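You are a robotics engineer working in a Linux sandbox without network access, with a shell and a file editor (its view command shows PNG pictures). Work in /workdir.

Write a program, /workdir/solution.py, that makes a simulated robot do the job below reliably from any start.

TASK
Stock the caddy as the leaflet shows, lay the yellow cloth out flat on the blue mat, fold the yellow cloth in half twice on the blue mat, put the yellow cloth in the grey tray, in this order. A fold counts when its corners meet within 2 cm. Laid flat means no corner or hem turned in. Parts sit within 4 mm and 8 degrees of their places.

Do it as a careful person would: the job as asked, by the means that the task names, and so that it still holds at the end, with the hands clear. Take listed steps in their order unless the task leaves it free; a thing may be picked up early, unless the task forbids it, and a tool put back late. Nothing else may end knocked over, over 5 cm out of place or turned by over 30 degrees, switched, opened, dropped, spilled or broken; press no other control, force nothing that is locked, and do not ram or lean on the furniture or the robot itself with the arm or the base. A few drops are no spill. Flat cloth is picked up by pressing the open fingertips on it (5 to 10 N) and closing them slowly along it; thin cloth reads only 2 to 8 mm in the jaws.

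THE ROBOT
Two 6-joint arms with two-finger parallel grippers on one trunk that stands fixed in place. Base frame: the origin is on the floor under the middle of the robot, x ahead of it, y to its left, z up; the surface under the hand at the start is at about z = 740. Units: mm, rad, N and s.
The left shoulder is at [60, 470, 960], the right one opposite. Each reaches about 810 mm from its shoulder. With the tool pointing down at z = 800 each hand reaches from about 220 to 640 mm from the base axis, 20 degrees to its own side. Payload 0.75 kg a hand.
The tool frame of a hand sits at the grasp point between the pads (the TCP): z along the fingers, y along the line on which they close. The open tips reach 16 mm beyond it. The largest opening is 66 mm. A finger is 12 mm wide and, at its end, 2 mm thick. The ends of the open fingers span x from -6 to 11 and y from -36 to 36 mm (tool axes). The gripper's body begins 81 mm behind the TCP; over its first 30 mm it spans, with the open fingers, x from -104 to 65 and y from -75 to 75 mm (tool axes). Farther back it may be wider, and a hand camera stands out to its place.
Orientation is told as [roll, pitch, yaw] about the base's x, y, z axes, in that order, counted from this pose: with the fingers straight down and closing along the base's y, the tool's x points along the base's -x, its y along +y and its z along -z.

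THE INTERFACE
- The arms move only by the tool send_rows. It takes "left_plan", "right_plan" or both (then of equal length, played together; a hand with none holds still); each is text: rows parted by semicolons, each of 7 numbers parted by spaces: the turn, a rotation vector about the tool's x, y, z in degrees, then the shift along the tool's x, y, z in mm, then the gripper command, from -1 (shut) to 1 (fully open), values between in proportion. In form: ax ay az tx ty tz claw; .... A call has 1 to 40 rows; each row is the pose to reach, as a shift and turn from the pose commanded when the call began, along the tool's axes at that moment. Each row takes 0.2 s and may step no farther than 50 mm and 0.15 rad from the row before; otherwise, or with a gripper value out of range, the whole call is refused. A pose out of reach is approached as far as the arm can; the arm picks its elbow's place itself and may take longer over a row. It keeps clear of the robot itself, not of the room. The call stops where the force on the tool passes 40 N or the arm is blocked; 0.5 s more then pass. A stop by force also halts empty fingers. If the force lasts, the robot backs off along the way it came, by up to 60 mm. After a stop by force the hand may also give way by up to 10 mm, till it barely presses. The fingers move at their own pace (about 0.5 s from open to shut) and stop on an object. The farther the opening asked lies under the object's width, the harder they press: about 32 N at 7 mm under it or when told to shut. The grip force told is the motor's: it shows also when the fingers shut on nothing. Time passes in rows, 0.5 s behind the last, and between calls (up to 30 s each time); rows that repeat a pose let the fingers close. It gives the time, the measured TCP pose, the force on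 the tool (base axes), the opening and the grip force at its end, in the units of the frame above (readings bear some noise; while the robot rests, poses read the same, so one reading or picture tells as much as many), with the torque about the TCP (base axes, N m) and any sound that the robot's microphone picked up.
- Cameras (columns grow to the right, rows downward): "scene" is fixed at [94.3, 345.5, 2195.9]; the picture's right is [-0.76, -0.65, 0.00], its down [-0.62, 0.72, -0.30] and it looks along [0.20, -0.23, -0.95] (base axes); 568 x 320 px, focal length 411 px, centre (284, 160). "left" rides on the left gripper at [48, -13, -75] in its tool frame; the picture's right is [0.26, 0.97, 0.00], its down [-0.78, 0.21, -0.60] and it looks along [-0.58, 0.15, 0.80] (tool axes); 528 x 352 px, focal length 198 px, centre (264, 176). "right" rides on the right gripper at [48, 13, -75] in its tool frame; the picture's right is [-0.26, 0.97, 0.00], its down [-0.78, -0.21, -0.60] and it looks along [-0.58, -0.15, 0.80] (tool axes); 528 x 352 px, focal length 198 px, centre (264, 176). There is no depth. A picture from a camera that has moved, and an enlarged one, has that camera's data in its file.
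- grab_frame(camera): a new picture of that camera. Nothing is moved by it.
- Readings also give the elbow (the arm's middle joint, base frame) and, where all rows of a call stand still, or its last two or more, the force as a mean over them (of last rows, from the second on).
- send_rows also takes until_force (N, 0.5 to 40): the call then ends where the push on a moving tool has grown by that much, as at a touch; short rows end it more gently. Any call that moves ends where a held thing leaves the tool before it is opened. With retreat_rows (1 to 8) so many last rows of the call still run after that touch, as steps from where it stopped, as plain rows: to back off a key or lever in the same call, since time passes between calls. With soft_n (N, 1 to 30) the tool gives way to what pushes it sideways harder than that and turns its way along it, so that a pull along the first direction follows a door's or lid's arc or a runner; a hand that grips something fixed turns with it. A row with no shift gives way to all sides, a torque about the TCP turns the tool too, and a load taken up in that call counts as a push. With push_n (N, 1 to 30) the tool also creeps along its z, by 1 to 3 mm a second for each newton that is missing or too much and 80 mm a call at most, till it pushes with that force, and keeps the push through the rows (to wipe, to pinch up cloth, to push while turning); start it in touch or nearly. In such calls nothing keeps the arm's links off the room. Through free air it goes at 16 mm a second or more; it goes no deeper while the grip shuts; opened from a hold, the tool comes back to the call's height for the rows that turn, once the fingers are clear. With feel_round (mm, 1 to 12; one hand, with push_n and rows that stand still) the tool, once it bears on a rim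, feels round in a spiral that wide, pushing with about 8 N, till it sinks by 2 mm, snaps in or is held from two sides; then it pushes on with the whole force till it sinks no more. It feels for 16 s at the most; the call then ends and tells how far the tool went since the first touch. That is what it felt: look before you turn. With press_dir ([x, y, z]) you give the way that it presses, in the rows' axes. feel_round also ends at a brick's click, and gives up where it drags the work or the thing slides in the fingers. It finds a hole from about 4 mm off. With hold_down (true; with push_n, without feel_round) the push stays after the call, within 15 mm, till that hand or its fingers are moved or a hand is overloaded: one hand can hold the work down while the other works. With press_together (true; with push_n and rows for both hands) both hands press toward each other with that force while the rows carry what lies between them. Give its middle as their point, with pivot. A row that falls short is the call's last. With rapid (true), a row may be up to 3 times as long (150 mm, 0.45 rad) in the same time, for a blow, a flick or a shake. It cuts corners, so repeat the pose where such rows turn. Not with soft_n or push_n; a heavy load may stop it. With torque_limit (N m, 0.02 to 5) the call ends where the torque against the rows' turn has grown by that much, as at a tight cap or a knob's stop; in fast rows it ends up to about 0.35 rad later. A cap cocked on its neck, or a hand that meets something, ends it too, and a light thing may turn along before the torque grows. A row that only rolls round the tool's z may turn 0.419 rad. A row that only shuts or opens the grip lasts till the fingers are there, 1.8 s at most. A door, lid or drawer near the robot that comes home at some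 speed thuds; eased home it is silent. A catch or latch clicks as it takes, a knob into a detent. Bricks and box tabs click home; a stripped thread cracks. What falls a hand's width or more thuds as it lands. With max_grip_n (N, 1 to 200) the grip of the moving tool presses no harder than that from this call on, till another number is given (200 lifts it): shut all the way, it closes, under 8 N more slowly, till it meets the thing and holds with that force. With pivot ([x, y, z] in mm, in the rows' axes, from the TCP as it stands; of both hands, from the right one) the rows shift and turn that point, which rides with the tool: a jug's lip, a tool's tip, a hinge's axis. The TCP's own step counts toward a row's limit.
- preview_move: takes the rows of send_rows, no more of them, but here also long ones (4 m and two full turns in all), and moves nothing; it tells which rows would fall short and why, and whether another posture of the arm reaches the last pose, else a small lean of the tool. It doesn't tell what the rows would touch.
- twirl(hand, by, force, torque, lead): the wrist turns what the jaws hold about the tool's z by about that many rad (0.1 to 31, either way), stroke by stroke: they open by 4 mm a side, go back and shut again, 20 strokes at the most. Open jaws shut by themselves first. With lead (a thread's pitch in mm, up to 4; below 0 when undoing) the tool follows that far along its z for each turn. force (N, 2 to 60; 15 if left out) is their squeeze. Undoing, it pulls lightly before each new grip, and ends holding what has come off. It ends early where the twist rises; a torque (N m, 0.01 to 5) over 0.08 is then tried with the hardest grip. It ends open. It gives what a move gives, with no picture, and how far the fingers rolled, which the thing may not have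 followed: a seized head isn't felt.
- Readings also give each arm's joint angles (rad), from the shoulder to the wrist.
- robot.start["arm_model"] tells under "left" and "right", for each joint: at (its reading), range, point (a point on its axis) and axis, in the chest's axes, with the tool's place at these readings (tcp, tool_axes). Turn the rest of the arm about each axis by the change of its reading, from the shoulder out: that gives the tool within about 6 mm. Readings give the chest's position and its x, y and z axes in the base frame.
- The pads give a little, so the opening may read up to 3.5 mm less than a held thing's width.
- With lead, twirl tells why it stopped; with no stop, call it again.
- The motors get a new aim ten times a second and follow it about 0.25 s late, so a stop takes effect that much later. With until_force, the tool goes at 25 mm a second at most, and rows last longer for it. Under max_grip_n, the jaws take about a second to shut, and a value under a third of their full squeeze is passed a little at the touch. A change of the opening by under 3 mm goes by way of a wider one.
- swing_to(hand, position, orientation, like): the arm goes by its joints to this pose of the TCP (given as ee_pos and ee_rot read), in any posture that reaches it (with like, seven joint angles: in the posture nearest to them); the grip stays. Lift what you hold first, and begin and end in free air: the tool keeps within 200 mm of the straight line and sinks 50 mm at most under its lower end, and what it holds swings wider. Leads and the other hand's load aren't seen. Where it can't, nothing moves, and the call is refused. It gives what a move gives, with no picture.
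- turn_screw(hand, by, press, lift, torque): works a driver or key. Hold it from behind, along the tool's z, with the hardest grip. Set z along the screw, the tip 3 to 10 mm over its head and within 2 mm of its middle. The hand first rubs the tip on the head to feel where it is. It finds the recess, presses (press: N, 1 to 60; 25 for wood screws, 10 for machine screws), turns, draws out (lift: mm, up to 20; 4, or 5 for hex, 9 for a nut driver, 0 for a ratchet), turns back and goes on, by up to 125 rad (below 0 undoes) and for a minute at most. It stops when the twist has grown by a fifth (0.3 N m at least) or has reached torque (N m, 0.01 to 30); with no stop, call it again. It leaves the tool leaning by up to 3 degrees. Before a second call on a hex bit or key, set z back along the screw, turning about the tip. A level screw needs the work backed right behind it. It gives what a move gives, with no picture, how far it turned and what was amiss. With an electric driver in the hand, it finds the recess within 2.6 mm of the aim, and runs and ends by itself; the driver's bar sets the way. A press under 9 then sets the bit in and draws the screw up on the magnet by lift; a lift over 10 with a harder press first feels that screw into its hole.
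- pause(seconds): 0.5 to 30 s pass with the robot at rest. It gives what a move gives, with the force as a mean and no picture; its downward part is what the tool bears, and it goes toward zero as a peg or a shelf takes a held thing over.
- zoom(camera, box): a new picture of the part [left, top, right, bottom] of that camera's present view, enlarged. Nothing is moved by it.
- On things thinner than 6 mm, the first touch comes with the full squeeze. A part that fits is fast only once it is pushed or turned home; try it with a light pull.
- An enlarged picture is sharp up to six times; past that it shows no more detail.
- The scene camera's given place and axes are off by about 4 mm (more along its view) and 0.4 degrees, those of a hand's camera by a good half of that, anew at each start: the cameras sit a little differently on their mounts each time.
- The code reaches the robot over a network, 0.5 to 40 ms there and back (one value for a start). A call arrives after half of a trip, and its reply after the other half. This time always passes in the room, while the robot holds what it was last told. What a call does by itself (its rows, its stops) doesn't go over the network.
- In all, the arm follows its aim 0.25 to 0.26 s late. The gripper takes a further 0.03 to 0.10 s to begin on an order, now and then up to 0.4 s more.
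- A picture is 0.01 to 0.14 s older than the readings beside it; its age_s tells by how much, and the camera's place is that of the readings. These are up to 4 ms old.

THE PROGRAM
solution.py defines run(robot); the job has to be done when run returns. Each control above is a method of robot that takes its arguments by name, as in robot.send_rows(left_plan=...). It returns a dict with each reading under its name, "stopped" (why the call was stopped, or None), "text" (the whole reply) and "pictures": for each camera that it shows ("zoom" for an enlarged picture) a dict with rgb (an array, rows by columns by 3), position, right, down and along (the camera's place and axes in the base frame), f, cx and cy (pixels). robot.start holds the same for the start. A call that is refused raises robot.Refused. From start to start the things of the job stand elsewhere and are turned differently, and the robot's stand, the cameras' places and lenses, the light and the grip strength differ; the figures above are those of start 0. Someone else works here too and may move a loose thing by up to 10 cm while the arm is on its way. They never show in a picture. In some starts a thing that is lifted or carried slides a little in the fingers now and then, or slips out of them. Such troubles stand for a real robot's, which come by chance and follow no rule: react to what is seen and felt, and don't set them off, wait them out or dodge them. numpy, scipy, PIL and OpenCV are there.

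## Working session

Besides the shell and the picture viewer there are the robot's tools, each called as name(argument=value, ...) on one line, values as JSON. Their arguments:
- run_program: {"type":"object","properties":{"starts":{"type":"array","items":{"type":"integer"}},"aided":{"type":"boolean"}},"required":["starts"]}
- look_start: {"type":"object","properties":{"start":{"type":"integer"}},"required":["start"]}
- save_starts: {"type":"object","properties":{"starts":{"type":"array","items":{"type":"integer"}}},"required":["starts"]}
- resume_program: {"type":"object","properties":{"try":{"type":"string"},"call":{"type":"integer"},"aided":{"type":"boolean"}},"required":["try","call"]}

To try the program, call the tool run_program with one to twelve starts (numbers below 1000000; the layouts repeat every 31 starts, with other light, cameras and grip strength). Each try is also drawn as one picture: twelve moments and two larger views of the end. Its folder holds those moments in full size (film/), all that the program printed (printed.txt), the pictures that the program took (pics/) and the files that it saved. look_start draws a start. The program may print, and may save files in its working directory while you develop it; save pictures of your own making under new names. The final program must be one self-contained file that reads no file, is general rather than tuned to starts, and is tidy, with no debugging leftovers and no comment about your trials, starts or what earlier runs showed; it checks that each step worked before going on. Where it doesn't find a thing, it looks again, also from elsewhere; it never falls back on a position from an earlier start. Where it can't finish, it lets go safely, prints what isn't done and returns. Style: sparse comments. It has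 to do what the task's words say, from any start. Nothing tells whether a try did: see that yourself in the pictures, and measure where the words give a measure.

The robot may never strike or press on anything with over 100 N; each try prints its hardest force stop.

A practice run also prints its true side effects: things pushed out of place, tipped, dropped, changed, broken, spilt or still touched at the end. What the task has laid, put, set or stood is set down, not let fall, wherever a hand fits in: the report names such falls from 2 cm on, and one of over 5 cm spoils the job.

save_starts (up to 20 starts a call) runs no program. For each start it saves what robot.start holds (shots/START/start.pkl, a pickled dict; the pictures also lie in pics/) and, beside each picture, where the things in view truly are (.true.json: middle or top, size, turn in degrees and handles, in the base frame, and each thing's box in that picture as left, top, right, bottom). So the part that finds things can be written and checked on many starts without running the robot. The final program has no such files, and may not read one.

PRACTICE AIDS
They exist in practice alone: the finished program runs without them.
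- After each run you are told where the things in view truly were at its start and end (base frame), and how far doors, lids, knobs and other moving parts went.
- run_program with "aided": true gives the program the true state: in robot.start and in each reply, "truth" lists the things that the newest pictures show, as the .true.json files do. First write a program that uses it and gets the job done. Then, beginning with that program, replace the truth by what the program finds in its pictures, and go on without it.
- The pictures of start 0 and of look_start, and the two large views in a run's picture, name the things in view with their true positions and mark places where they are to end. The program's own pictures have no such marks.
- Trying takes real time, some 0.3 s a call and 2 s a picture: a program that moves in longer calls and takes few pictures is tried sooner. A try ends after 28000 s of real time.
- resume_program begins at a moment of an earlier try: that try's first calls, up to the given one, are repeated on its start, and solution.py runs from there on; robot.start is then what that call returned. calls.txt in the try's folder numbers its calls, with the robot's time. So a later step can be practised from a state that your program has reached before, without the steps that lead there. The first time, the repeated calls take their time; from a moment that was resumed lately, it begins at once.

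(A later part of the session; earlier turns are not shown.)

```bash
cd /workdir && cat src/vision.py
```

```text
# ---------------------------------------------------------------- pictures

BENCH, MAT, DARK, PALE, RED, BLUE, YELLOW, BROWN, GREEN, OTHER = (1 << k for k in range(10))
ANY = 1023
GROUND = BENCH | MAT


def colour_classes(rgb):
    logs = np.log(rgb + 8)
    a, b = logs[..., 0] - logs[..., 1], logs[..., 2] - logs[..., 1]
    light = rgb.mean(-1)
    grey = (abs(a - .01) < .19) & (abs(b + .04) < .2)
    rules = [(light < 22, DARK), (a > .78 - .35 * np.minimum(b + .3, 0), RED),
             ((a > np.maximum(.25, -.45 * b)) & (b > -1.1), BROWN),
             ((a > -.1) & (b < -.42), YELLOW), ((a < -.3) & (b < -.41), GREEN),
             ((a < -.39) & (b > .2), BLUE), ((a < .05) & (b > .16), MAT),
             ((a < -.18), BENCH), (grey & (light < 98), DARK), (grey, PALE)]
    return np.select([r for r, _ in rules], [c for _, c in rules], OTHER).astype(np.uint16)


class View:
    """A picture with its colours balanced and classed; what the robot hides has class 0."""

    def __init__(self, world, camera, picture):
        self.world, self.arm = world, world.body.arms.get(camera)
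        self.f, self.centre = picture['f'], np.array([picture['cx'], picture['cy']])
        self.told = camera_pose(picture)
        if self.arm:
            self.q = self.arm.joints(self.told @ inv(self.arm.mount))
        rgb = cv2.GaussianBlur(np.asarray(picture['rgb'], np.float32), (0, 0), .7)
        r, g, b = rgb.transpose(2, 0, 1)
        samples = [((g > 1.3 * r) & (g < 1.95 * r) & (g > 1.04 * b) & (b > 1.06 * r), (78, 120, 98)),
                   ((b > 1.3 * g) & (b < 2 * g) & (g > r) & (g < 1.5 * r) & (b > 50), (69, 82, 128))]
        seen, colour = max(samples, key=lambda s: s[0].sum())
        if seen.sum() > 3000:
            world.gains[camera] = np.float32(colour / np.median(rgb[seen], 0))
        self.rgb = rgb * world.gains.get(camera, 1)
        self.size = np.array(rgb.shape[1::-1])
        self.colours = colour_classes(self.rgb)
        self.classes = self.colours * ~self.robot_mask()

    def robot_mask(self):
        mask = np.zeros(self.rgb.shape[:2], np.uint8)
        into = inv(self.pose())
        for arm in self.world.body.arms.values():
            pieces = arm.shape(arm.tool, arm.gap)[:4 if arm is self.arm else None]
            for piece in pieces:
                X = apply(into, piece)
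                if (X[:, 2] > 8).sum() > 2:
                    cv2.fillConvexPoly(mask, cv2.convexHull(np.int32(self.pixels(X[X[:, 2] > 8]))), 1)
        spread = int(self.f * (.03 if self.arm else .01))
        near = cv2.dilate(mask, np.ones((2 * spread + 1,) * 2, np.uint8))
        dark = cv2.dilate(np.uint8(self.colours & (DARK | PALE | OTHER) > 0) * near, np.ones((5, 5), np.uint8))
        return dark > 0

    def pose(self, x=None):
        x = self.world.x if x is None else x
        if not self.arm:
            return self.told @ nudge(x[SCENE])
        error = x[ARM[self.arm.side]]
        return self.arm.true_pose(self.q, error) @ self.arm.camera_on_tool(error)

    def pixels(self, X):
        return X[..., :2] / np.maximum(X[..., 2:], 1) * self.f + self.centre - .5

    def project(self, X):
        return self.pixels(apply(inv(self.pose()), X))

    def on_plane(self, uv, z):
        C = self.pose()
        d = (np.asarray(uv, float) + .5 - self.centre) / self.f
        d = d @ C[:3, :2].T + C[:3, 2]
        return C[:3, 3] + d * ((z - C[2, 3]) / np.minimum(d[..., 2:], -1e-3))

    def read(self, image, uv):
        """The image at these pixels, 0 outside it."""
        flat = np.clip(uv, -9, 9000).astype(np.float32).reshape(-1, 2)
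        rows = np.resize(flat, (-(-len(flat) // 4096), 4096, 2))
        out = cv2.remap(image, rows, None, cv2.INTER_LINEAR if image.dtype == np.float32 else cv2.INTER_NEAREST)
        return out.reshape(-1, *image.shape[2:])[:len(flat)].reshape(uv.shape[:-1] + image.shape[2:])

    def find_edges(self, uv, normal, reach, inner, outer, lenience):
        """How far along each normal the picture has an edge, at best from an inner to an outer class."""
        s = np.arange(-np.ceil(reach.max()) - 3, np.ceil(reach.max()) + 3.1, .5)
        line = uv[:, None] + s[:, None] * normal[:, None]
        rgb, classes = self.read(self.rgb, line), self.read(self.classes, line)
        fits = (classes[:, :-10] & inner[:, None] > 0) & (classes[:, 10:] & outer[:, None] > 0)
        step = rgb[:, 6:-4] - rgb[:, 4:-6]
        shade = (outer == DARK)[:, None]
        strength = np.where(shade, np.maximum(-step.sum(-1), 0) / 1.7, norm(step))
        fits &= np.where(shade, rgb[:, 10:].sum(-1) < .88 * rgb[:, :-10].sum(-1), classes[:, :-10] != classes[:, 10:])
        s = s[5:-5]
        rated = strength * np.maximum(fits, lenience) * (abs(s) <= reach[:, None]) * (1 - .3 * abs(s) / reach[:, None])
        best = rated.argmax(1)
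        near = np.clip(best[:, None] + np.arange(-3, 4), 0, len(s) - 1)
        weights = np.take_along_axis(strength, near, 1) ** 2 + 1e-9
        return (weights * s[near]).sum(1) / weights.sum(1), rated.max(1) > 3.5


# ---------------------------------------------------------------- things

def ring(count):
    return np.c_[toward(np.arange(count) * 2 * np.pi / count).T, np.zeros(count)]


def outline(half, spacing):
    """Points on a rectangle's sides and their outward normals."""
    points, normals = [], []
    for out in ring(4).round():
        side = np.cross(UP, out)
        length = abs(side[:2]) @ half - 5
        for t in np.linspace(-length, length, int(2 * length / spacing) + 2):
            points.append(out * at(half, 0) + t * side)
            normals.append(out)
    return np.array(points), np.array(normals)


def edge_set(X, out, inner, outer, along=None):
    along = np.cross(UP, out) if along is None else along
    return [np.broadcast_to(v, np.shape(X)) for v in (X, along, out)] + \
        [np.broadcast_to(v, len(X)) for v in (inner, outer)]


class Thing:
    """A rigid thing whose frame lies in the middle of its foot."""
    yaws = np.zeros(1)
    grid, least, enough, lenience = 6., .55, 50, 0.
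    slack = (6, 6, .01, 1e-4, 1e-4, .05)

    def __init__(self, name):
        self.name = name
        self.base = self.slot = self.world = self.holder = None
        self.stocked = False

    def local(self, x=None):
        return self.base @ nudge((self.world.x if x is None else x)[self.slot])

    @property
    def pose(self):
        return self.holder.tool @ self.local() if self.holder else self.local()

    @property
    def xy(self):
        return self.pose[:2, 3]

    @property
    def yaw(self):
        return heading(self.pose[:, 0])

    def bonus(self, view, place):
        return 0.

    def hides(self, eye, X):
        return np.zeros(len(X), bool)


class Slab(Thing):
    def __init__(self, name, size, colour, around, period):
        super().__init__(name)
        self.half, self.height = np.array(size[:2]) / 2, size[2]
        self.colour, self.around, self.radius = colour, around, norm(self.half)
        self.yaws = np.arange(-period / 2, period / 2, np.pi / 36)

    def probes(self):
        X, out = outline(self.half, self.half[0] / 2.5)
        top = self.height * UP
        return [(np.vstack([top, X - 7 * out + top, X[::3] / 2 + top]), self.colour),
                (X + 9 * out + top, ANY & ~self.colour)]

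    def hull(self, margin=0.):
        x, y = self.half + margin
        return block((0, -x, x, -y, y), (self.height, -x, x, -y, y), (4, 4, 2))

    def edges(self, eye):
        X, out = outline(self.half, self.half[0] / 22)
        X[:, 2] = np.where(((eye - X) * out).sum(1) > 0, 0, self.height)
        return [edge_set(X, out, self.colour, self.around)]

    def distance(self, X):
        d = np.c_[abs(X[:, :2]) - self.half, X[:, 2] - self.height]
        return norm(np.maximum(d, 0)) + np.minimum(d.max(1), 0)


class Caddy(Slab):
    FLOOR = 6.
    slack = (6, 6, 1, .008, .008, .06)

    def __init__(self, parts):
        super().__init__('caddy', (190, 124, 34), DARK, GROUND, 2 * np.pi)
        self.parts = parts

    def probes(self):
        (top, colour), (around, _) = super().probes()
        return [(top, ANY & ~GROUND if self.parts[0].stocked else colour), (around, ANY & ~DARK)]

    def bonus(self, view, place):
        light, signs = view.rgb.mean(-1) * (view.classes & (DARK | PALE) > 0), []
        for p in self.parts:
            if p.stocked:
                axis = at(p.hole, 0) + np.outer(np.linspace(45, p.levels[1], 6), UP)
                signs.append(view.read(view.classes, place(axis)) & p.colour > 0)
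            else:
                top, hole = (view.read(light, place(at(p.hole, self.height) + ring(6) * (p.bore + d))) for d in (5, -5))
                signs.append(np.clip(3 * (top - hole) / (top + 1), -1, 1) * (top > 0) * (hole > 0))
        return np.hstack(signs).mean(-1)

    def edges(self, eye):
        return super().edges(eye) + [edge_set(at(p.hole, self.height) + ring(32) * p.bore, -ring(32), DARK | PALE, DARK)
                                     for p in self.parts if not p.stocked]

    def hides(self, eye, X):
        t = (self.height - eye[2]) / np.minimum(X[:, 2] - eye[2], -1)
        return (X[:, 2] < self.height - 1) & (abs(eye[:2] + t[:, None] * (X - eye)[:, :2]) < self.half).all(1)

    def seat(self, part):
        return apply(self.pose, at(part.hole, self.FLOOR))


class Leaflet(Thing):
    """A card folded like a tent; its x axis points from the printed side to the back."""
    HALF, HEIGHT = np.array([96., 210.]), 265.
    yaws = np.arange(-.5, .51, .05)
    grid, radius = 8., 231.

    def face(self, across, up):
        return np.array([[self.HALF[0] * (z / self.HEIGHT - 1), y, z] for z in up for y in across])

    def probes(self):
        across = np.linspace(-200, 200, 7)
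        return [(np.vstack([self.face([0], [8]), self.face(across, [8]), self.face([-203, 203], [40, 80, 120])]), PALE),
                (np.vstack([self.face(across, [0]) - [9, 0, 0], self.face([-222, 222], [3, 25, 50])]), ANY & ~PALE)]

    def distance(self, X):
        slope = unit([self.HEIGHT, self.HALF[0]])
        d = np.c_[(abs(X[:, 0]) - self.HALF[0]) * slope[0] + X[:, 2] * slope[1],
                  abs(X[:, 1]) - self.HALF[1], X[:, 2] - self.HEIGHT]
        return norm(np.maximum(d, 0)) + np.minimum(d.max(1), 0) - 8


class Part(Thing):
    """A container, given by its profile of (height, radius), and its hole in the caddy."""
    grid, least, enough, lenience = 3., .3, 20, .45
    slack = (7, 7, .3, .002, .002, 1e-4)

    def __init__(self, name, profile, cap_from, colour, cap_colour, grip_at, hole, bore):
        super().__init__(name)
        self.levels, self.radii = np.array(profile, float).T
        self.radius, self.height = self.radii[0], self.levels[-1]
        self.cap_from, self.colour, self.cap_colour = cap_from, colour, cap_colour
        self.grip_at, self.hole, self.bore = grip_at, np.array(hole, float), bore

    def radius_at(self, z):
        return np.interp(z, self.levels, self.radii)

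    def probes(self):
        r, heights = self.radius, self.levels[1] * np.array([.14, .3, .92])
        return [(np.array([[r * np.cos(a), r * np.sin(a), z] for z in heights for a in (0, -.5, .5)]), self.colour),
                (np.array([[0, s * (r + 7), z] for z in heights for s in (-1, 1)] + [[r + 8, 0, 0]]), ANY & ~self.colour),
                (np.array([[0, s * self.radii[-1] / 2, self.height - 5] for s in (-1, 0, 1)]), self.cap_colour)]

    def hull(self, margin=0.):
        return np.vstack([ring(8) * (self.radius + margin) + z * UP
                          for z in np.linspace(-margin, self.height + margin, 4)])

    def crosses(self, eye, X, before):
        """Whether the sight lines to X meet the part, before X or anywhere."""
        d = X - eye
        middle = (at((0, 0), self.height / 2) - eye) @ d.T / norm(d) ** 2
        t = middle[:, None] + np.linspace(-.6, .6, 101) * self.height / norm(d)[:, None]
        P = eye + t[..., None] * d[:, None]
        inside = (P[..., 2] > 0) & (P[..., 2] < self.height) & (norm(P[..., :2]) < self.radius_at(P[..., 2]))
        return (inside & ((t < 1) | (not before))).any(1)

    def hides(self, eye, X):
        return self.crosses(eye, X, True)

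    def edges(self, eye):
        sets = []
        z = np.arange(2, self.height - 1, 3.)
        r = self.radius_at(z)
        straight = abs(self.radius_at(z + 1.5) - self.radius_at(z - 1.5)) < .05
        z, r = z[straight], r[straight]
        for side in (-1, 1):
            out = np.c_[toward(heading(eye) + side * np.arccos(np.minimum(r / norm(eye[:2]), 1))).T, 0 * z]
            sets.append((out * r[:, None] + np.outer(z, UP), out, 0 * out + UP))
        for z, r in zip(self.levels, self.radii):
            out = ring(48 if z == 0 else 28)
            sets.append((out * r + z * UP, out, np.cross(UP, out)))
        X, out, along = (np.vstack(v) for v in zip(*sets))
        on = ~self.crosses(eye, X + .6 * out, False)
        colour = np.where(X[:, 2] > self.cap_from, self.cap_colour, self.colour)
        sets = [edge_set(X[on], out[on], colour[on], ANY & ~colour[on], along[on])]
        if not self.colour & self.cap_colour:
            out = ring(28)
            X = out * self.radius_at(self.cap_from + .2) + self.cap_from * UP
            on = (unit(eye - X) * out).sum(1) > .15
            sets.append(edge_set(X[on], UP, self.colour, self.cap_colour, np.cross(UP, out[on])))
        return sets

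    def distance(self, X):
        d = np.stack([norm(X[:, :2])[:, None] - self.radii[1:], X[:, 2:] - self.levels[1:]], -1)
        return (norm(np.maximum(d, 0)) + np.minimum(d.max(-1), 0)).min(1)


def leaflet_parts():
    """The parts in the leaflet's order."""
    return [
        Part('alcohol dispenser', [(0, 26), (69, 26), (78, 17), (84, 17), (98, 21)], 78, PALE, PALE | DARK, 60, (-60, 26.4), 26.6),
        Part('flux remover can', [(0, 21), (98, 21.2), (120, 20.8), (125, 15.5)], 98, RED, DARK, 84, (7, 28), 21.6),
        Part('lacquer bottle', [(0, 19), (66, 19), (74, 13.3), (92, 13.3)], 74, BLUE, PALE, 60, (66, 28), 19.6),
        Part('swab tube', [(0, 16.5), (91, 16.5), (91.1, 17.2), (104, 17)], 91, YELLOW, PALE, 78, (-60, -36.6), 17.1),
        Part('flux bottle', [(0, 13.5), (64, 13.5), (73, 7.5), (88, 7.5), (100, 2.5)], 73, BROWN, DARK, 58, (7, -35), 14.1),
        Part('solder tube', [(0, 10.5), (68, 10.5), (68.1, 11.2), (80, 11)], 68, GREEN, PALE | DARK, 60, (66, -35), 11.1)]


# ---------------------------------------------------------------- what stands where

SCENE, SHAKE = slice(0, 6), slice(6, 12)
ARM = {'left': slice(12, 33), 'right': slice(33, 54)}
ARM_SPREAD = [.02, .012, .012, .045, .035, .05] + [4] * 3 + [.005] * 3 + [.004] * 3 + [1.8] * 3 + [.004] * 3
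PLINTH = 178., 845.
WORK_AREA = (200, 900), (-640, 680)


class World:
    """One Kalman filter over the places of things and the errors of arms and cameras."""

    def __init__(self, body):
        self.body, self.gains = body, {}
        self.parts = leaflet_parts()
        self.caddy = Caddy(self.parts)
        self.mat = Slab('blue mat', (390, 390, 2), MAT, BENCH, np.pi / 2)
        self.tray = Slab('grey tray', (215, 215, 20), PALE, GROUND, np.pi / 2)
        self.leaflet = Leaflet('leaflet')
        self.things = [self.mat, self.tray, self.leaflet, self.caddy] + self.parts
        self.x = np.zeros(54 + 6 * len(self.things))
        self.P = np.eye(len(self.x))
        self.forget(SCENE, [4, 4, 8, .007, .007, .007])
        for k, thing in enumerate(self.things):
            thing.world, thing.slot = self, slice(54 + 6 * k, 60 + 6 * k)
        for side, arm in body.arms.items():
            arm.error = self.x[ARM[side]]
            self.forget(ARM[side], ARM_SPREAD)
            self.tie_fingertips(arm)

    def forget(self, slot, spread):
        self.x[slot] = self.P[slot, :] = self.P[:, slot] = 0
        self.loosen(slot, spread)

    def loosen(self, slot, spread):
        self.P[slot, slot] += np.diag(np.square(spread))

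    def put(self, thing, T, spread=None, holder=None):
        thing.base, thing.holder = T, holder
        self.forget(thing.slot, thing.slack if spread is None else spread)

    def tie_fingertips(self, arm):
        """However the joints err, the fingertips lie within some millimetres of their reading."""
        slot = ARM[arm.side]
        q = arm.joints(arm.pointing(at((420, arm.shoulder[1] / 3), TABLE + 100)))
        H = np.array([arm.true_pose(q, e)[:3, 3] - arm.forward(q)[:3, 3] for e in np.eye(21) * 1e-4]).T / 1e-4
        P = self.P[slot, slot]
        P -= P @ H.T @ np.linalg.solve(H @ P @ H.T + 25 * np.eye(3), H @ P)

    def look(self, camera):
        return View(self, camera, self.body.robot.grab_frame(camera=camera)['pictures'][camera])

    def zoom(self, camera, points):
        """An enlarged picture that holds these points."""
        arm, whole = self.body.arms.get(camera), self.body.robot.start['pictures'][camera]
        C = arm.tool @ arm.camera_on_tool() if arm else camera_pose(whole) @ nudge(self.x[SCENE])
        size = np.array(whole['rgb'].shape[1::-1])
        X = apply(inv(C), points)
        uv = np.clip(X[:, :2] / np.maximum(X[:, 2:], 1) * whole['f'] + size / 2, 0, size)
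        half = size / 2 * max((np.ptp(uv, axis=0) / size).max(), 1 / 6)
        if half[0] > .45 * size[0]:
            return self.look(camera)
        middle = np.clip((uv.min(0) + uv.max(0)) / 2, half, size - half)
        box = [int(round(v)) for v in (*(middle - half), *(middle + half))]
        return View(self, camera, self.body.robot.zoom(camera=camera, box=box)['pictures']['zoom'])

    def ground(self, xy, radius=0.):
        on_mat = self.mat.base is not None and \
            self.mat.distance(apply(inv(self.mat.pose), [at(xy, TABLE)]))[0] < radius / 2
        return MAT_TOP if on_mat else TABLE

    def rate(self, thing, views, xy, yaw):
        """How well the thing, standing at each of these places, explains the views."""
        groups = thing.probes()
        hits, shown = np.zeros((2, len(groups), len(xy)))
        bonus = 0.
        for view in views:
            angle = heading((view.pose()[:2, 3] - xy).T) if isinstance(thing, Part) else yaw
            c, s = np.cos(angle)[:, None], np.sin(angle)[:, None]

            def place(X):
                return view.project(np.stack([xy[:, :1] + c * X[:, 0] - s * X[:, 1],
                                              xy[:, 1:] + s * X[:, 0] + c * X[:, 1], TABLE + X[:, 2] + 0 * c], -1))
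            weight = np.minimum(norm(np.ptp(place(groups[0][0][::3]), axis=1)) / 14, 1) ** 2
            for k, (X, colour) in enumerate(groups):
                classes = view.read(view.classes, place(X))
                hits[k] += weight * (classes & colour > 0).mean(1)
                shown[k] += weight * (classes > 0).mean(1)
            bonus = bonus + thing.bonus(view, place)
        share = hits / (shown + .08)
        share[2:] = .5 + .5 * share[2:]
        return share.prod(0) * (1 + bonus / (shown[0] + .08))

    def gone(self, thing, views):
        """Whether the views show bare bench where the thing stood."""
        X = apply(thing.pose, thing.hull() * [.6, .6, .8])
        classes = np.hstack([view.read(view.classes, view.project(X)) for view in views])
        return (classes & GROUND > 0).sum() > .35 * (classes > 0).sum() + 2

    def search(self, thing, views, near=None, within=150.):
        """Put the thing where the views show it best; False if they do not show it."""
        xy = np.stack(np.meshgrid(*[np.arange(*r, thing.grid) for r in WORK_AREA]), -1).reshape(-1, 2)
        if near is not None:
            xy = xy[norm(xy - near) < within]
        for other in self.things[1:3]:
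            if other.base is not None and other is not thing:
                xy = xy[other.distance(apply(inv(other.pose), np.c_[xy, np.full(len(xy), TABLE)])) > 0]
        X, colour = thing.probes()[0]
        if not isinstance(thing, Leaflet):
            X = X[::3] * UP if isinstance(thing, Part) else ring(8) * (thing.half.min() - 12) + X[0]
        X = np.c_[xy, np.full(len(xy), TABLE)][:, None] + X[:9]
        classes = np.hstack([view.read(view.classes, view.project(X)) for view in views])
        xy = xy[(classes & colour > 0).sum(1) > (.6 if isinstance(thing, Slab) else .25) * (classes > 0).sum(1) + .5]
        if not len(xy):
            return False
        scores = np.array([self.rate(thing, views, xy, np.full(len(xy), yaw)) for yaw in thing.yaws])
        turn, spot = np.unravel_index(scores.argmax(), scores.shape)
        note('search', thing.name, xy[spot], np.degrees(thing.yaws[turn]), scores.max(), len(xy))
        if scores.max() < thing.least:
            return False
        z = self.ground(xy[spot]) if isinstance(thing, Part) else TABLE
        self.put(thing, pose(at(xy[spot], z), rot(0, 0, thing.yaws[turn])))
        return True

    def seen_from(self, view, thing, x):
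        """The thing's pose in the camera's frame under the state x."""
        T = thing.local(x)
        if thing.holder is view.arm is not None:
            return inv(view.arm.camera_on_tool(x[ARM[view.arm.side]])) @ T
        return inv(view.pose(x) @ nudge(x[SHAKE])) @ T

    def visible_edges(self, view, thing, T):
        eye = inv(T)[:3, 3]
        X, along, out, inner, outer = (np.concatenate(v) for v in zip(*thing.edges(eye)))
        uv = view.pixels(apply(T, X))
        normal = unit((view.pixels(apply(T, X + .1 * along)) - uv)[:, ::-1] * [1, -1])
        normal *= np.sign(((view.pixels(apply(T, X + .1 * out)) - uv) * normal).sum(1))[:, None]
        shown = (view.read(view.classes, uv + 3 * normal) > 0) & (view.read(view.classes, uv - 3 * normal) > 0)
        shown &= apply(T, X)[:, 2] > 20
        for other in [self.caddy] + self.parts:
            if other is not thing and other.base is not None:
                into = inv(other.pose) @ thing.pose
                shown &= ~other.hides(apply(into, eye), apply(into, X))
        return X[shown], uv[shown], normal[shown], inner[shown], outer[shown]

    def fit(self, view, thing, least=.5):
        """Match the thing's edges and learn from them. None if too little of it shows."""
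        self.forget(SHAKE, [.25] * 3 + [.0008] * 3)
        x, L = self.x.copy(), np.linalg.cholesky(self.P + 1e-12 * np.eye(len(self.x)))
        used = np.r_[SHAKE, thing.slot, ARM[view.arm.side] if view.arm else SCENE]
        for shrink in (1, .5, .2, 0):
            T = self.seen_from(view, thing, x)
            X, uv, normal, inner, outer = self.visible_edges(view, thing, T)
            if len(X) < thing.enough:
                return None
            H = np.zeros((len(X), len(x)))
            for k in used:
                moved = self.seen_from(view, thing, x + 1e-5 * (np.arange(len(x)) == k))
                H[:, k] = ((view.pixels(apply(moved, X)) - uv) * normal).sum(1) / 1e-5
            A = H @ L
            blur = np.hypot(.6, .3 * view.f / np.median(apply(T, X)[:, 2]))
            reach = np.minimum(2.5 * norm(A), 45) * shrink + 3.5 * blur
            offset, found = view.find_edges(uv, normal, reach, inner, outer, thing.lenience)
            target, miss = offset + H @ (x - self.x), offset
            for scale in np.geomspace(reach.max() / 2, blur, 8):
                weight = found / (1 + (miss / scale / 1.5) ** 2) ** 2 / max(blur, scale / 2) ** 2 * min(1, 40 / len(X))
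                info = np.eye(len(x)) + A.T @ (A * weight[:, None])
                y = np.linalg.solve(info, A.T @ (weight * target))
                miss = target - A @ y
            x = self.x + L @ y
        good = found & (abs(miss) < 2.2 * blur)
        note('fit', thing.name, view.arm.side if view.arm else 'scene', good.sum(), '/', len(X), 'rms', float(np.sqrt(np.mean(miss[good] ** 2))) if good.any() else 0, 'y', norm(y), 'd', (x - self.x)[thing.slot] * [1, 1, 1, 57, 57, 57])
        self.debug = uv + normal * (offset - miss)[:, None], good; snap(view, self, thing.name)  # DEV
        if good.mean() < least or norm(y) > 7:
            return False
        self.x[:] = x
        P = L @ np.linalg.solve(info, L.T)
        self.P = (P + P.T) / 2
        return True

    def clearance(self, X, ignore=()):
        """The least distance from these points to anything that stands on the bench."""
        least = min(60., np.maximum(X[:, 0] - PLINTH[0], X[:, 2] - PLINTH[1]).min())
        for thing in self.things[1:]:
            if thing.base is not None and thing not in ignore and not thing.holder:
                local = apply(inv(thing.pose), X)
                local = local[norm(local[:, :2]) < thing.radius + least]
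                least = thing.distance(local).min(initial=least)
        return least
```

```bash
cd /workdir && cat src/job.py src/stock.py src/logger.py src/exp9.py src/exp3.py; cat ex.sh tops.py hv.py lib.py dev.py
```

```text
# ---------------------------------------------------------------- looking round

HIGH = TABLE + 290


class Worker:
    def __init__(self, body, world):
        self.body, self.world = body, world

    def room(self, arm, T, gap, ignore=()):
        """The least distance of hand, forearm and load, at this pose, from the other things."""
        X = arm.shape(T, gap, 1)
        X += [apply(T @ p.local(), p.hull()) for p in self.world.parts if p.holder is arm and p not in ignore]
        return self.world.clearance(np.vstack(X), ignore)

    def way_to(self, arm, T):
        """Up, across above whatever stands between, and down to T."""
        A = arm.goal
        for z in np.arange(max(min(A[2, 3], T[2, 3]), TABLE + 50), HIGH + 200, 25):
            up, over = (arm.within_reach(shifted(P, max(0, z - P[2, 3]) * UP)) for P in (A, T))
            way = [up] + arm.route(up, over)
            if z > HIGH or all(self.room(arm, P, OPEN) > 16 for P in way[1:-1]):
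                return way + [T]
        return arm.route(A, T)

    def travel(self, arm, T, **options):
        arm.trim *= .5
        return self.body.move(arm, *self.way_to(arm, T), **{'speed': 230., 'rest': 1, **options})

    def park(self, arm):
        self.travel(arm, arm.pointing(at(arm.shoulder[:2] * [1, 1.35] + [270, 0], HIGH)))

    def find_mat(self):
        world = self.world
        for arm in (None, self.body.left):
            if arm:
                self.park(arm)
            view = world.look('scene')
            if world.search(world.mat, [view]) and world.fit(view, world.mat):
                return view
        raise Failed('the blue mat was not found')

    def calibrate(self, arm):
        """Look at the mat in several postures to learn how arm and camera truly stand."""
        world, views, fitted = self.world, [], 0
        out = toward(arm.bearing(world.mat.xy))
        distance = norm(world.mat.xy - arm.shoulder[:2])
        for back, aside, z, spin, lean in ((90, 110, 300, -1.3, -.1), (170, 0, 400, 0, -.2),
                                           (90, -110, 300, 1.3, -.1), (260, 0, 220, 0, .25)):
            p = at(arm.shoulder[:2] + out * min(distance - back, 500) + perp(out) * aside, TABLE + z)
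            self.travel(arm, arm.pointing(p, arm.bearing(p) + spin, lean), opening=OPEN)
            views.append(world.look(arm.side))
            fitted += bool(world.fit(views[-1], world.mat))
        if fitted < 2:
            raise Failed('the %s hand camera does not find the mat' % arm.side)
        return views

    def sweep(self, arm, stations):
        views = []
        for bearing, distance, spin in stations:
            bearing, spin = np.sign(arm.shoulder[1]) * np.array([bearing, spin])
            p = at(arm.shoulder[:2] + toward(bearing) * distance, HIGH + 20)
            self.travel(arm, arm.pointing(p, bearing + spin))
            views += [self.world.look(arm.side)]
        return views + [self.overview()]

    def overview(self):
        return self.world.zoom('scene', block((TABLE, 230, 800, -120, 640), (TABLE + 120, 230, 800, -120, 640), (2, 2, 2)))

    def locate(self, thing, views, near=None):
        world = self.world
        before = thing.base, world.x.copy(), world.P.copy()
        if world.search(thing, views, near):
            if isinstance(thing, Leaflet) or any([world.fit(view, thing, .45) for view in views]):
                return True
        thing.base, world.x[:], world.P = before
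        return False

    def seek(self, thing):
        """Look for a thing from more and more places."""
        views = []
        for stations in ([(-.9, 470, 0), (-.1, 400, 0)], [(-.5, 560, .9), (-1.1, 300, -.6), (.2, 500, -1)]):
            views += self.sweep(self.body.right if thing is self.world.tray else self.body.left, stations)
            if self.locate(thing, views):
                return views
        raise Failed('the %s was not found' % thing.name)

    def refresh(self, views, *others):
        """Follow whatever has been moved since it was last seen."""
        world = self.world
        for thing in world.things[3:]:
            if thing.base is not None and not (thing.holder or thing.stocked or thing in others) \
                    and world.gone(thing, views):
                note('GONE', thing.name)
                self.locate(thing, views, thing.xy)
        for part in world.parts:
            if part.stocked:
                world.put(part, pose(world.caddy.seat(part)))

    def survey(self):
        body, world = self.body, self.world
        for arm in body.arms.values():
            body.swing(arm, arm.tool)
        self.park(body.right)
        scene = self.find_mat()
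        views = self.calibrate(body.left)
        views = self.sweep(body.left, [(-.5, 520, .3), (0, 480, -.4), (0, 250, -.3)]) + views + [scene]
        for thing in world.things[1:]:
            if not self.locate(thing, views) and thing is not world.tray:
                self.seek(thing)
        return views  # DEV


# ---------------------------------------------------------------- stocking the caddy

class Slipped(Exception):
    pass


class Stocker(Worker):
    SPINS = np.radians(np.arange(-165, 166, 15))

    def __init__(self, body, world):
        super().__init__(body, world)
        self.arm, self.caddy = body.left, world.caddy

    def best(self, options, gap, ignore):
        """Of these (tool pose, pose to come from, cost), the one within reach that leaves the hand most room."""
        arm, chosen, merit = self.arm, None, -np.inf
        for T, before, cost in sorted(options, key=lambda o: o[2]):
            if 15 - cost > merit and arm.reaches(T) and arm.reaches(before):
                cost += 12 * max(0, .7 - arm.joints(T)[4])
                room = min(self.room(arm, blend(T, before, t), gap, ignore) for t in (0, .5, 1))
                room = min(room, 15, np.vstack(arm.shape(T, gap, 0))[:, 2].min() - TABLE)
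                if room > 1 and room - cost > merit:
                    chosen, merit = T, room - cost
        note('best', ignore[0].name, merit)
        return chosen

    def grasp_for(self, part, gap, back, *ignore):
        p = apply(part.pose, part.grip_at * UP)
        poses = [(leaning(p, self.arm.bearing(p) + spin, lean), 2 * abs(spin) + 9 * abs(lean))
                 for spin in self.SPINS for lean in np.arange(-.9, .95, .1) if lean * np.cos(spin) > -.35]
        return self.best([(T, drawn_back(T, back), cost) for T, cost in poses], gap, [part, *ignore])

    def clear_way_to(self, part, gap, back):
        nearer = [p for p in self.world.parts if not p.stocked and norm(p.xy - part.xy) < 230
                  and norm(p.xy - self.arm.shoulder[:2]) < norm(part.xy - self.arm.shoulder[:2])]
        if not nearer:
            raise Failed('the hand cannot get at the %s' % part.name)
        other = min(nearer, key=lambda p: (self.grasp_for(part, gap, back, p) is None, norm(p.xy - part.xy)))
        if self.pick(other):
            self.stand_aside(other, part.xy)

    def holds(self, part):
        return abs(self.arm.gap - 2 * part.radius + 1.5) < 6

    def pick(self, part):
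        """Take the standing part. False if it was not where it had been seen, or not caught."""
        arm, body, world = self.arm, self.body, self.world
        gap, back = min(OPEN, 2 * part.radius + 22), part.height - part.grip_at + TIP + 18
        T = self.grasp_for(part, gap, back)
        if T is None:
            self.clear_way_to(part, gap, back)
            return False
        self.travel(arm, drawn_back(T, back), opening=OPEN)
        self.refresh([world.look(arm.side), self.overview()])
        if norm(part.xy - T[:2, 3]) > 12:
            return False
        world.loosen(part.slot, [3, 3, 0, 0, 0, 0])
        if not world.fit(world.zoom(arm.side, apply(part.pose, part.hull(10))), part, .4):
            self.seek(part)
            return False
        T = pose(apply(part.pose, part.grip_at * UP), T[:3, :3])
        body.move(arm, drawn_back(T, back - 14), opening=gap, speed=70)
        for z in (12, 0):
            body.correct(arm)
            body.move(arm, drawn_back(T, z), speed=90)
            note('down', arm.tool[:3, 3] - arm.goal[:3, 3], arm.force)
            if arm.tool[2, 3] - T[2, 3] > z + 9:
                body.move(arm, drawn_back(T, back))
                return False
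        body.jaws([arm], 2 * part.radius + 5)
        body.jaws([arm], max(0, 2 * part.radius - 14))
        note('closed', arm.gap)
        if not self.holds(part):
            body.jaws([arm], gap)
            body.move(arm, drawn_back(T, back))
            return False
        world.put(part, inv(arm.tool) @ part.pose, [1.5, 1.5, 1, .03, .03, 1e-4], arm)
        body.move(arm, shifted(T, 25 * UP), speed=70, rest=1)
        self.check_hold(part)
        return True

    def check_hold(self, part):
        """See how the part lies in the fingers; how far its foot has moved there since the last look."""
        world, before = self.world, part.local()
        if not self.holds(part):
            raise Slipped
        view = world.zoom(self.arm.side, apply(part.pose, part.hull(14)[:24]))
        for spread in (1, 5):
            world.loosen(part.slot, spread * np.array([1, 1, 1.5, .02, .02, 0]))
            if world.fit(view, part, .55 if spread == 1 else .4):
                break
        note('hold', (inv(before) @ part.local())[:3, 3], np.degrees(rotvec((inv(before) @ part.local())[:3, :3])), self.arm.gap)
        return norm(part.local()[:3, 3] - before[:3, 3])

    def standing_at(self, part, foot, like):
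        """The tool pose nearest to `like` that holds the part upright with its foot there."""
        axis = (like @ part.local())[:3, 2]
        R = rot(unit(np.cross(axis, UP)) * np.arccos(np.clip(axis[2], -1, 1))) @ like[:3, :3]
        return pose(foot - R @ part.local()[:3, 3], R)

    def release_for(self, part, foot):
        arm = self.arm
        turn = arm.bearing(foot) - heading(arm.tool[:, 1]) + np.pi / 2
        poses = [(self.standing_at(part, foot, pose(R=rot(0, 0, turn + spin)) @ arm.tool), 2 * abs(spin))
                 for spin in self.SPINS]
        return self.best([(T, shifted(T, 55 * UP), cost) for T, cost in poses], min(OPEN, 2 * part.radius + 10), [part])

    def let_go(self, part):
        arm, body = self.arm, self.body
        self.world.put(part, pose(part.pose[:3, 3]))
        body.jaws([arm], min(OPEN, 2 * part.radius + 10))
        body.move(arm, shifted(arm.goal, (part.pose[2, 3] + part.height + 18 - tips(arm.goal)[2]) * UP), speed=90)
        body.jaws([arm], OPEN)

    def stand_aside(self, part, away_from=(0, 0)):
        """Set the part down on a free spot within easy reach, to take it anew."""
        arm, world = self.arm, self.world
        spots = [np.array([x, y]) for x in range(290, 600, 30) for y in range(0, 580, 30)
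                 if norm(np.subtract((x, y), away_from)) > 240]
        for xy in sorted(spots, key=lambda s: norm(s - part.xy)):
            foot = at(xy, world.ground(xy))
            if 300 < norm(xy - arm.shoulder[:2]) < 540 and world.clearance(foot + part.hull()) > 45 \
                    and len({world.ground(xy + d[:2] * (part.radius + 6)) for d in ring(8)}) == 1:
                T = self.release_for(part, foot)
                if T is not None:
                    self.travel(arm, shifted(T, 25 * UP), speed=170)
                    self.check_hold(part)
                    self.body.move(arm, self.standing_at(part, foot + 9 * UP, T), speed=50)
                    self.body.correct(arm)
                    self.body.move(arm, self.standing_at(part, foot - 2 * UP, T), speed=30)
                    return self.let_go(part)
        raise Failed('there is no room to set the %s down' % part.name)

    def sight_caddy(self, part):
        """Measure the caddy from the hand. False if it had to be looked for."""
        world, caddy = self.world, self.caddy
        view = world.look(self.arm.side)
        world.loosen(caddy.slot, [2, 2, .3, .002, .002, .015])
        found = world.fit(view, caddy, .5) is not False
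        if not found and not self.locate(caddy, [view, self.overview()], caddy.xy):
            self.seek(caddy)
        self.refresh([view], part)
        return found

    def insert(self, part):
        """Put the held part into its hole. False if it is still in the hand."""
        arm, body, caddy = self.arm, self.body, self.caddy
        depth = caddy.height - caddy.FLOOR
        T = self.release_for(part, caddy.seat(part))
        if T is None or T[2, 2] > -.85:
            self.stand_aside(part)
            return True

        def lower(height, aside=(0, 0), **options):
            body.move(arm, *(self.standing_at(part, caddy.seat(part) + at(d, height), T)
                             for d in np.reshape(aside, (-1, 2))), **options)
            if not self.holds(part):
                raise Slipped
            note('lower', height, part.pose[:3, 3] - caddy.seat(part), np.degrees(part.pose[:2, 2]), arm.force, arm.way)
            return part.pose[:3, 3] - caddy.seat(part)

        self.travel(arm, shifted(T, (depth + 60) * UP), speed=170)
        self.check_hold(part)
        if not self.sight_caddy(part):
            return False
        lower(depth + 18, speed=90, rest=1)
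        body.correct(arm)
        self.check_hold(part)
        if not self.sight_caddy(part):
            return False
        for height, share in ((11, .8), (7, .6), (3.5, .5)):
            lower(depth + height, speed=30)
            body.correct(arm, share=share)
        miss = lower(depth - 7, speed=25)
        for reach in (1.2, 2.5):
            if miss[2] > depth - 3.5:
                miss = lower(depth - 7, np.vstack([ring(8)[:, :2] * reach, (0, 0)]), speed=30)
        if miss[2] > depth - 3.5:
            lower(depth + 25, speed=60)
            return False
        miss = lower(-2, speed=45)
        if miss[2] > 2:
            miss = lower(-4, np.vstack([ring(6)[:, :2] * 1.2, (0, 0)]), speed=30)
        self.let_go(part)
        return True

    def sits(self, part):
        """Whether the hand camera shows the part down in its hole."""
        world, caddy = self.world, self.caddy
        self.sight_caddy(part)
        if norm(part.xy - caddy.seat(part)[:2]) > 15:
            return False
        world.put(part, pose(caddy.seat(part)), [.5, .5, 6, .02, .02, 1e-4])
        view = world.zoom(self.arm.side, apply(part.pose, part.hull(12)))
        fitted = world.fit(view, part, .35)
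        note('sits', part.pose[:3, 3] - caddy.seat(part))
        return fitted and norm(part.pose[:3, 3] - caddy.seat(part)) < 4

    def stock(self, part):
        for _ in range(10):
            try:
                if (part.holder or self.pick(part)) and self.insert(part) and self.sits(part):
                    part.stocked = True
                    return
            except Slipped:
                note('SLIPPED', self.body.reply['text'][:300])
                self.world.put(part, None)
                self.body.jaws([self.arm], OPEN)
                self.seek(part)
        raise Failed('the %s did not go into the caddy' % part.name)
import pickle as _pk, time as _tm, traceback as _tb
LOG = []
NOTES = []
def note(*a):
    NOTES.append('[%d] ' % len(LOG) + ' '.join(np.array2string(x, precision=2, suppress_small=True, max_line_width=200).replace('\n', '') if isinstance(x, np.ndarray) else '%.2f' % x if isinstance(x, float) else str(x) for x in a))
def keep(**k):
    LOG[-1].setdefault('extra', {}).update(k)
class Logged:
    def __init__(s, r):
        s._r = r; s.start = r.start; s.Refused = r.Refused
    def __getattr__(s, n):
        def f(**k):
            t = _tm.time()
            try:
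                a = getattr(s._r, n)(**k)
            except s.Refused as e:
                LOG.append(dict(call=n, args=k, reply={'refused': str(e)}, real=0)); raise
            LOG.append(dict(call=n, args=k, reply={x: y for x, y in a.items() if x != 'pictures'}, real=_tm.time() - t))
            return a
        return f
def logged(main):
    def run(robot):
        t = _tm.time()
        _pk.dump({k: v for k, v in robot.start.items() if k != 'pictures'}, open('start.pkl', 'wb'))
        try:
            main(Logged(robot))
        except Exception:
            print(_tb.format_exc()[-900:])
        note('real', _tm.time() - t, 'cpu', _tm.process_time())
        _pk.dump(LOG, open('log.pkl', 'wb')); open('notes.txt', 'w').write('\n'.join(NOTES) + '\n')
    return run
def snap(view, world, tag):
    im = np.clip(view.rgb, 0, 255).astype(np.uint8)
    im[view.classes == 0] = im[view.classes == 0] // 2 + np.uint8([70, 0, 70])
    for (x, y), g in zip(*world.debug): cv2.circle(im, (int(x * 16), int(y * 16)), 20, (0, 255, 0) if g else (255, 0, 0), -1, cv2.LINE_AA, 4)
    SNAPS.append((len(LOG), tag, im))
    if len(SNAPS) > 300: SNAPS.pop(0)
SNAPS = []
SHOWN = []
def show(k, s):
    im = np.clip(s.rgb, 0, 255).astype(np.uint8).copy()
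    c = [t for t in LOG[-1]['reply'].get('truth', []) if t['name'] == 'yellow cloth']
    if c:
        C = np.array(c[0]['own_corners']); m = [t for t in k.body.robot.start['truth'] if t['name'] == 'blue mat'] or [t for t in LOG[-1]['reply']['truth'] if t['name'] == 'blue mat']
        C[:, :2] += k.world.mat.xy - m[0]['top'][:2]; s.true = C
        note('cloth', C.astype(int), c[0]['lies_open'], c[0]['top_z'], 'area', s.area ** .5, norm(C - np.roll(C, 1, 0)).astype(int))
        for j, p in enumerate(C): cv2.circle(im, tuple(int(v) for v in p[:2] - s.origin), 5, [(255, 0, 0), (0, 255, 0), (255, 0, 255), (0, 255, 255)][j], 1)
    im = np.ascontiguousarray(im.transpose(1, 0, 2)[::-1, ::-1, ::-1])
    cv2.putText(im, str(len(LOG)), (40, 60), 0, .7, (255, 255, 255), 2)
    cv2.imwrite('top_%03d.png' % len(LOG), im)
def dump(w, name='world.pkl'):
    _pk.dump((w.x, w.P, [(t.base, t.stocked) for t in w.things], w.gains), open(name, 'wb'))
def resumed(robot, run):
    import json
    d = '/workdir/runs/' + run; now = robot.start
    robot.start = _pk.load(open(d + '/start.pkl', 'rb'))
    robot.start['pictures'] = {c: dict(json.load(open(f'{d}/pics/000_{c}.json')), rgb=cv2.imread(f'{d}/pics/000_{c}.png')) for c in ('scene', 'left', 'right')}
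    b = Body(robot); w = World(b)
    w.x[:], w.P, B, w.gains = _pk.load(open(d + '/world.pkl', 'rb'))
    for t, x in zip(w.things, B): t.base, t.stocked = x if isinstance(x, tuple) else (x, False)
    b.take(robot.pause(seconds=.5))
    for a in b.arms.values(): b.swing(a, a.tool)
    return b, w, 'left_ee_pos' in now
def closeup(w, a, r=55):
    w.zoom(a.side, tips(a.tool) + ring(8) * r)
    c = [t for t in LOG[-1]['reply'].get('truth', []) if t['name'] == 'yellow cloth']
    if c:
        m = [t for t in w.body.robot.start['truth'] if t['name'] == 'blue mat']
        C = np.array(c[0]['own_corners']) + at(w.mat.xy - m[0]['top'][:2], 0) - tips(a.tool)
        note('corner-tip', a.side, C[norm(C).argmin()].round())
def variant(first):
    import glob, os
    return sum(int(os.path.basename(d)[:3]) >= first for d in glob.glob('/workdir/runs/*') if os.path.exists(d + '/notes.txt'))
def corners(w):
    c = [t for t in LOG[-1]['reply'].get('truth', []) if t['name'] == 'yellow cloth']
    m = [t for t in w.body.robot.start['truth'] if t['name'] == 'blue mat']
    return np.array(c[0]['own_corners']) + at(w.mat.xy - m[0]['top'][:2], 0) if c else np.zeros((4, 3))
class G:
    def __init__(s,shape,xy,inward,opening): s.shape,s.xy,s.inward,s.opening=shape,xy,inward,opening
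def state(w,arms,tag): note(tag,'tips',[tips(a.tool).astype(int).tolist() for a in arms],'C',corners(w).astype(int).tolist())
def sfold(f,s,ks,op,ins,centre,way,drag=40,t2=None):
    w,b=f.world,f.body
    def g(k):
        d=unit(unit(s.quad[k-1]-s.quad[k])+unit(s.quad[(k+1)%4]-s.quad[k]))
        if t2:
            e=unit(s.quad[sum(ks)-k]-s.quad[k]);return G(s,s.quad[k]+t2*e+.7*ins*unit(d-(d@e)*e),e,op)
        return G(s,s.quad[k]+ins*d,d,op)
    plan=f.plan_pinch([g(k) for k in ks])
    if not plan or not f.pinch(plan,False): return False
    state(w,plan,'up')
    along=-perp(way);chord=np.subtract(*(g.xy for g,_ in plan.values()));turn=wrap(heading(along)-heading(chord))
    half=along*(norm(chord)/2-4);crease=centre-70*way;off=.7*ins+(.5 if t2 else .3)*op;L=278-off;B=(L+.7*ins+3-28)/2;Lh=L-B
    def go(track,**k): f.lead({a:[at(crease+e*half+x*way,MAT_TOP+z) for x,z in track] for a,e in zip(plan,(1,-1))},**k)
    f.hoist(dict.fromkeys(plan,at(crease+way*(B+drag),MAT_TOP+L+30)),turn);state(w,plan,'hang')
    go([(B+drag,L+12),(B-15,L-25),(B-79,L-80),(0,Lh+5)],speed=120);state(w,plan,'apex');b.correct(*plan,share=.5)
    w.zoom('scene',at(centre,TABLE)+ring(8)*200);w.look('right')
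    go([(.25*Lh,.75*Lh+12),(.5*Lh,.5*Lh+14),(.72*Lh,.28*Lh+12)],speed=100);state(w,plan,'near');w.look('right');w.look('left')
    C=corners(w);C=C[C[:,2]<MAT_TOP+25];goal={}
    for a,e in zip(plan,(1,-1)):
        p=crease+e*half+(B-.7*ins-3)*way;c=C[norm(C[:,:2]-p)<65]
        goal[a]=[at(c[:,:2].mean(0)-(.7*ins+3)*way-e*along*((t2 or .7*ins)+3) if len(c) else p,MAT_TOP+7)];note('aim',goal[a][0][:2]-p)
    f.lead(goal,speed=60,rest=1);state(w,plan,'laid')
    b.jaws(plan,op,4,sink=1.);state(w,plan,'open')
    b.follow({a:[drawn_back(a.goal,50)] for a in plan},speed=100)
@logged
def run(robot):
    b,w,alt=resumed(robot,'013_start19');f=Folder(b,w);v=variant(28);note('variant',v)
    s=f.see();f.lies_well(s);k=int(np.argmin([(s.quad[k]+s.quad[k-1])[0]+9*s.sides[k-1] for k in range(4)]))
    sfold(f,s,(k-1,k),40,[29,40][v],np.array([400,-90]),toward(np.pi),t2=[None,18][v])
    s=f.see();f.lies_well(s)
@logged
def run(robot):
    b=Body(robot);w=World(b);k=Stocker(b,w)
    k.survey()
    for p in w.parts:
        note('=====',p.name,b.reply['time_s']);k.stock(p)
#!/bin/bash
# ex.sh runs... : notes + tops + hand pictures
cd /workdir
for r in "$@"; do grep -v -e '^\[5\] cloth' -e real -e lies runs/$r*/notes.txt; done
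python3 - "$@" <<'P'
from dev import *
import sys
rows=[]
for r in sys.argv[1:]:
    d=glob.glob('runs/'+r+'*')[0];ims=[]
    for k,l in enumerate(runlog(d)):
        f=d+'/top_%03d.png'%(k+1)
        if os.path.exists(f):
            if k<6: continue
            t=cv2.imread(f)[:,:,::-1]
            m=(t[...,0].astype(int)-t[...,2]>90);y,x=[int(np.clip(np.median(c),h,len(t)-h)) for c,h in zip(np.nonzero(m),(150,188))]
            ims.append(cv2.resize(t[y-150:y+150,x-187:x+188],(312,250),interpolation=cv2.INTER_AREA))
        elif 'file' in l: ims.append(cv2.resize(cv2.imread(l['file'])[:,44:-44,::-1],(312,250),interpolation=cv2.INTER_AREA))
        else: continue
        cv2.putText(ims[-1],str(k+1),(3,16),0,.6,(255,255,255),2)
    rows+=ims+[np.zeros((9,9,3),np.uint8)]*(-len(ims)%6)
save('v/a.png',tile(rows,6))
P
from dev import *
import sys
rows=[[cv2.resize(cv2.imread(f)[30:-30,30:-30,::-1],(int(sys.argv[1]),)*2,interpolation=cv2.INTER_AREA) for f in sorted(glob.glob(r+'/top_*.png'))] for r in sys.argv[2:]]
n=min(max(map(len,rows)),1900//int(sys.argv[1]));ims=[]
for r in rows: ims+=r+[np.zeros((9,9,3),np.uint8)]*(-len(r)%n)
save('v/a.png',tile(ims,n))
from lib import *
import sys
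def world_of(run):
    d='/workdir/runs/'+run
    st=pickle.load(open(d+'/start.pkl','rb'));st['pictures']={c:load(f'{d}/pics/000_{c}') for c in('scene','left','right')}
    b=Body(Fake(st));w=World(b)
    w.x[:],w.P,B,w.gains=pickle.load(open(d+'/world.pkl','rb'))
    for t,x in zip(w.things,B): t.base,t.stocked=x if isinstance(x,tuple) else (x,False)
    return b,w
def topview(b,w,l,mid,half,scale=2):
    v=View(w,l['args']['camera'],load(l['file']))
    st=np.arange(-half,half,1/scale);X,Y=np.meshgrid(mid[0]-st,mid[1]-st,indexing='ij')
    im=np.clip(v.read(v.rgb,v.project(np.dstack([X,Y,0*X+MAT_TOP+2]))),0,255).astype(np.uint8).copy()
    for g in range(-600,900,50):
        r=int((mid[0]+half-g)*scale);c=int((mid[1]+half-g)*scale)
        if 0<=r<len(im): im[r,::4]=255;cv2.putText(im,str(g),(0,r),0,.45,(255,255,255),1)
        if 0<=c<len(im): im[::4,c]=255;cv2.putText(im,str(g),(c,12),0,.45,(255,255,255),1)
    return im
if __name__=='__main__':
    b,w=world_of(sys.argv[1]);L=runlog(glob.glob('runs/'+sys.argv[2]+'*')[0]);mid=[float(v) for v in sys.argv[3].split(',')]
    ims=[]
    for k in map(int,sys.argv[4:]):
        b.take([l['reply'] for l in L[:k] if 'left_ee_pos' in l['reply']][-1]);ims.append(topview(b,w,L[k-1],mid[:2],mid[2],220/mid[2]))
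    save('v/a.png',tile(ims,4))
from dev import *
for _f in ('core','vision','job','stock','cloth','logger'):
    if os.path.exists(f'/workdir/src/{_f}.py'): exec(compile(open(f'/workdir/src/{_f}.py').read(),f'/workdir/src/{_f}.py','exec'))
np.set_printoptions(precision=2,suppress=True,linewidth=200)
class Fake:
    Refused=Exception
    def __init__(s,start): s.start=start
PAL={0:(255,0,255),BENCH:(60,120,90),MAT:(60,70,150),DARK:(40,40,40),PALE:(220,220,220),RED:(255,0,0),BLUE:(0,160,255),YELLOW:(255,230,0),BROWN:(150,80,20),GREEN:(0,255,0),OTHER:(255,150,150)}
def paint(c):
    o=np.zeros(c.shape+(3,),np.uint8)
    for k,v in PAL.items(): o[c==k]=v
    return o
def u8(v): return np.clip(v.rgb,0,255).astype(np.uint8)
class Replay:
    """hands back a run's replies whatever is asked"""
    class Refused(Exception): pass
    def __init__(s,run):
        s.L=runlog(run);s.k=0
        if os.path.exists(run+'/start.pkl'):
            s.start=pickle.load(open(run+'/start.pkl','rb'))
            s.start['pictures']={c:load(f'{run}/pics/000_{c}') for c in('scene','left','right')}
        else: s.start=pickle.load(open(f"/workdir/shots/{run.split('start')[-1]}/start.pkl",'rb'))
    def __getattr__(s,n):
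        def f(**k):
            if s.k>=len(s.L): raise StopIteration
            l=s.L[s.k];s.k+=1
            assert (l['call'] in('zoom','grab_frame'))==(n in('zoom','grab_frame')),(s.k,l['call'],n)
            a=dict(l['reply'])
            if 'refused' in a: raise s.Refused(a['refused'])
            if 'file' in l: p=load(l['file']);a['pictures']={'zoom':p,l['args']['camera']:p}
            return a
        return f
def overlay(v,w):
    im=u8(v).copy()
    if hasattr(w,'debug'):
        for (x,y),g in zip(*w.debug): cv2.circle(im,(int(x*16),int(y*16)),14,(0,255,0) if g else (255,0,255),-1,cv2.LINE_AA,4)
    return im
import json,cv2,numpy as np,pickle,glob,os
def load(f):
    f=f[:-4] if f.endswith('.png') else f
    p=json.load(open(f+'.json'))
    for k in ('position','right','down','along'): p[k]=np.array(p[k],float)
    p['rgb']=cv2.imread(f+'.png')[:,:,::-1].copy()
    return p
def proj(p,X):
    d=np.array(X,float)-p['position']
    z=d@p['along']
    return np.stack([d@p['right']/z*p['f']+p['cx'],d@p['down']/z*p['f']+p['cy']],-1)
def rect(p,c,z,half,res,yaw=0):
    a=np.arange(-half,half,res)
    U,V=np.meshgrid(a,-a)
    cs,sn=np.cos(yaw),np.sin(yaw)
    X=np.stack([c[0]+cs*U-sn*V,c[1]+sn*U+cs*V,np.full_like(U,z)],-1)
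    uv=proj(p,X).astype(np.float32)-.5
    return cv2.remap(p['rgb'],uv[...,0],uv[...,1],cv2.INTER_CUBIC)
def save(f,rgb): cv2.imwrite(f,np.ascontiguousarray(rgb[:,:,::-1]) if rgb.ndim==3 else rgb)
def tile(ims,cols):
    ims=[i if i.ndim==3 else np.dstack([i]*3) for i in ims]
    h=max(i.shape[0] for i in ims);w=max(i.shape[1] for i in ims)
    M=np.zeros((-(-len(ims)//cols)*h,cols*w,3),np.uint8)
    for k,i in enumerate(ims): M[k//cols*h:k//cols*h+i.shape[0],k%cols*w:k%cols*w+i.shape[1]]=i
    return M
def truth(i):
    T={}
    for c in ['scene','left','right']:
        for t in json.load(open(f'/workdir/shots/{i}/pics/000_{c}.true.json'))['things']: T[t['name']]=t
    return T
def runlog(run):
    L=pickle.load(open(run+'/log.pkl','rb'))
    fs=sorted([f for f in glob.glob(run+'/pics/*.png') if not os.path.basename(f).startswith('000_')],key=lambda f:int(os.path.basename(f).split('_')[0]))
    ps=[l for l in L if l['call'] in('zoom','grab_frame') and 'refused' not in l['reply']]
    for l,f in zip(ps[::-1],fs[::-1]): l['file']=f

    return L
```

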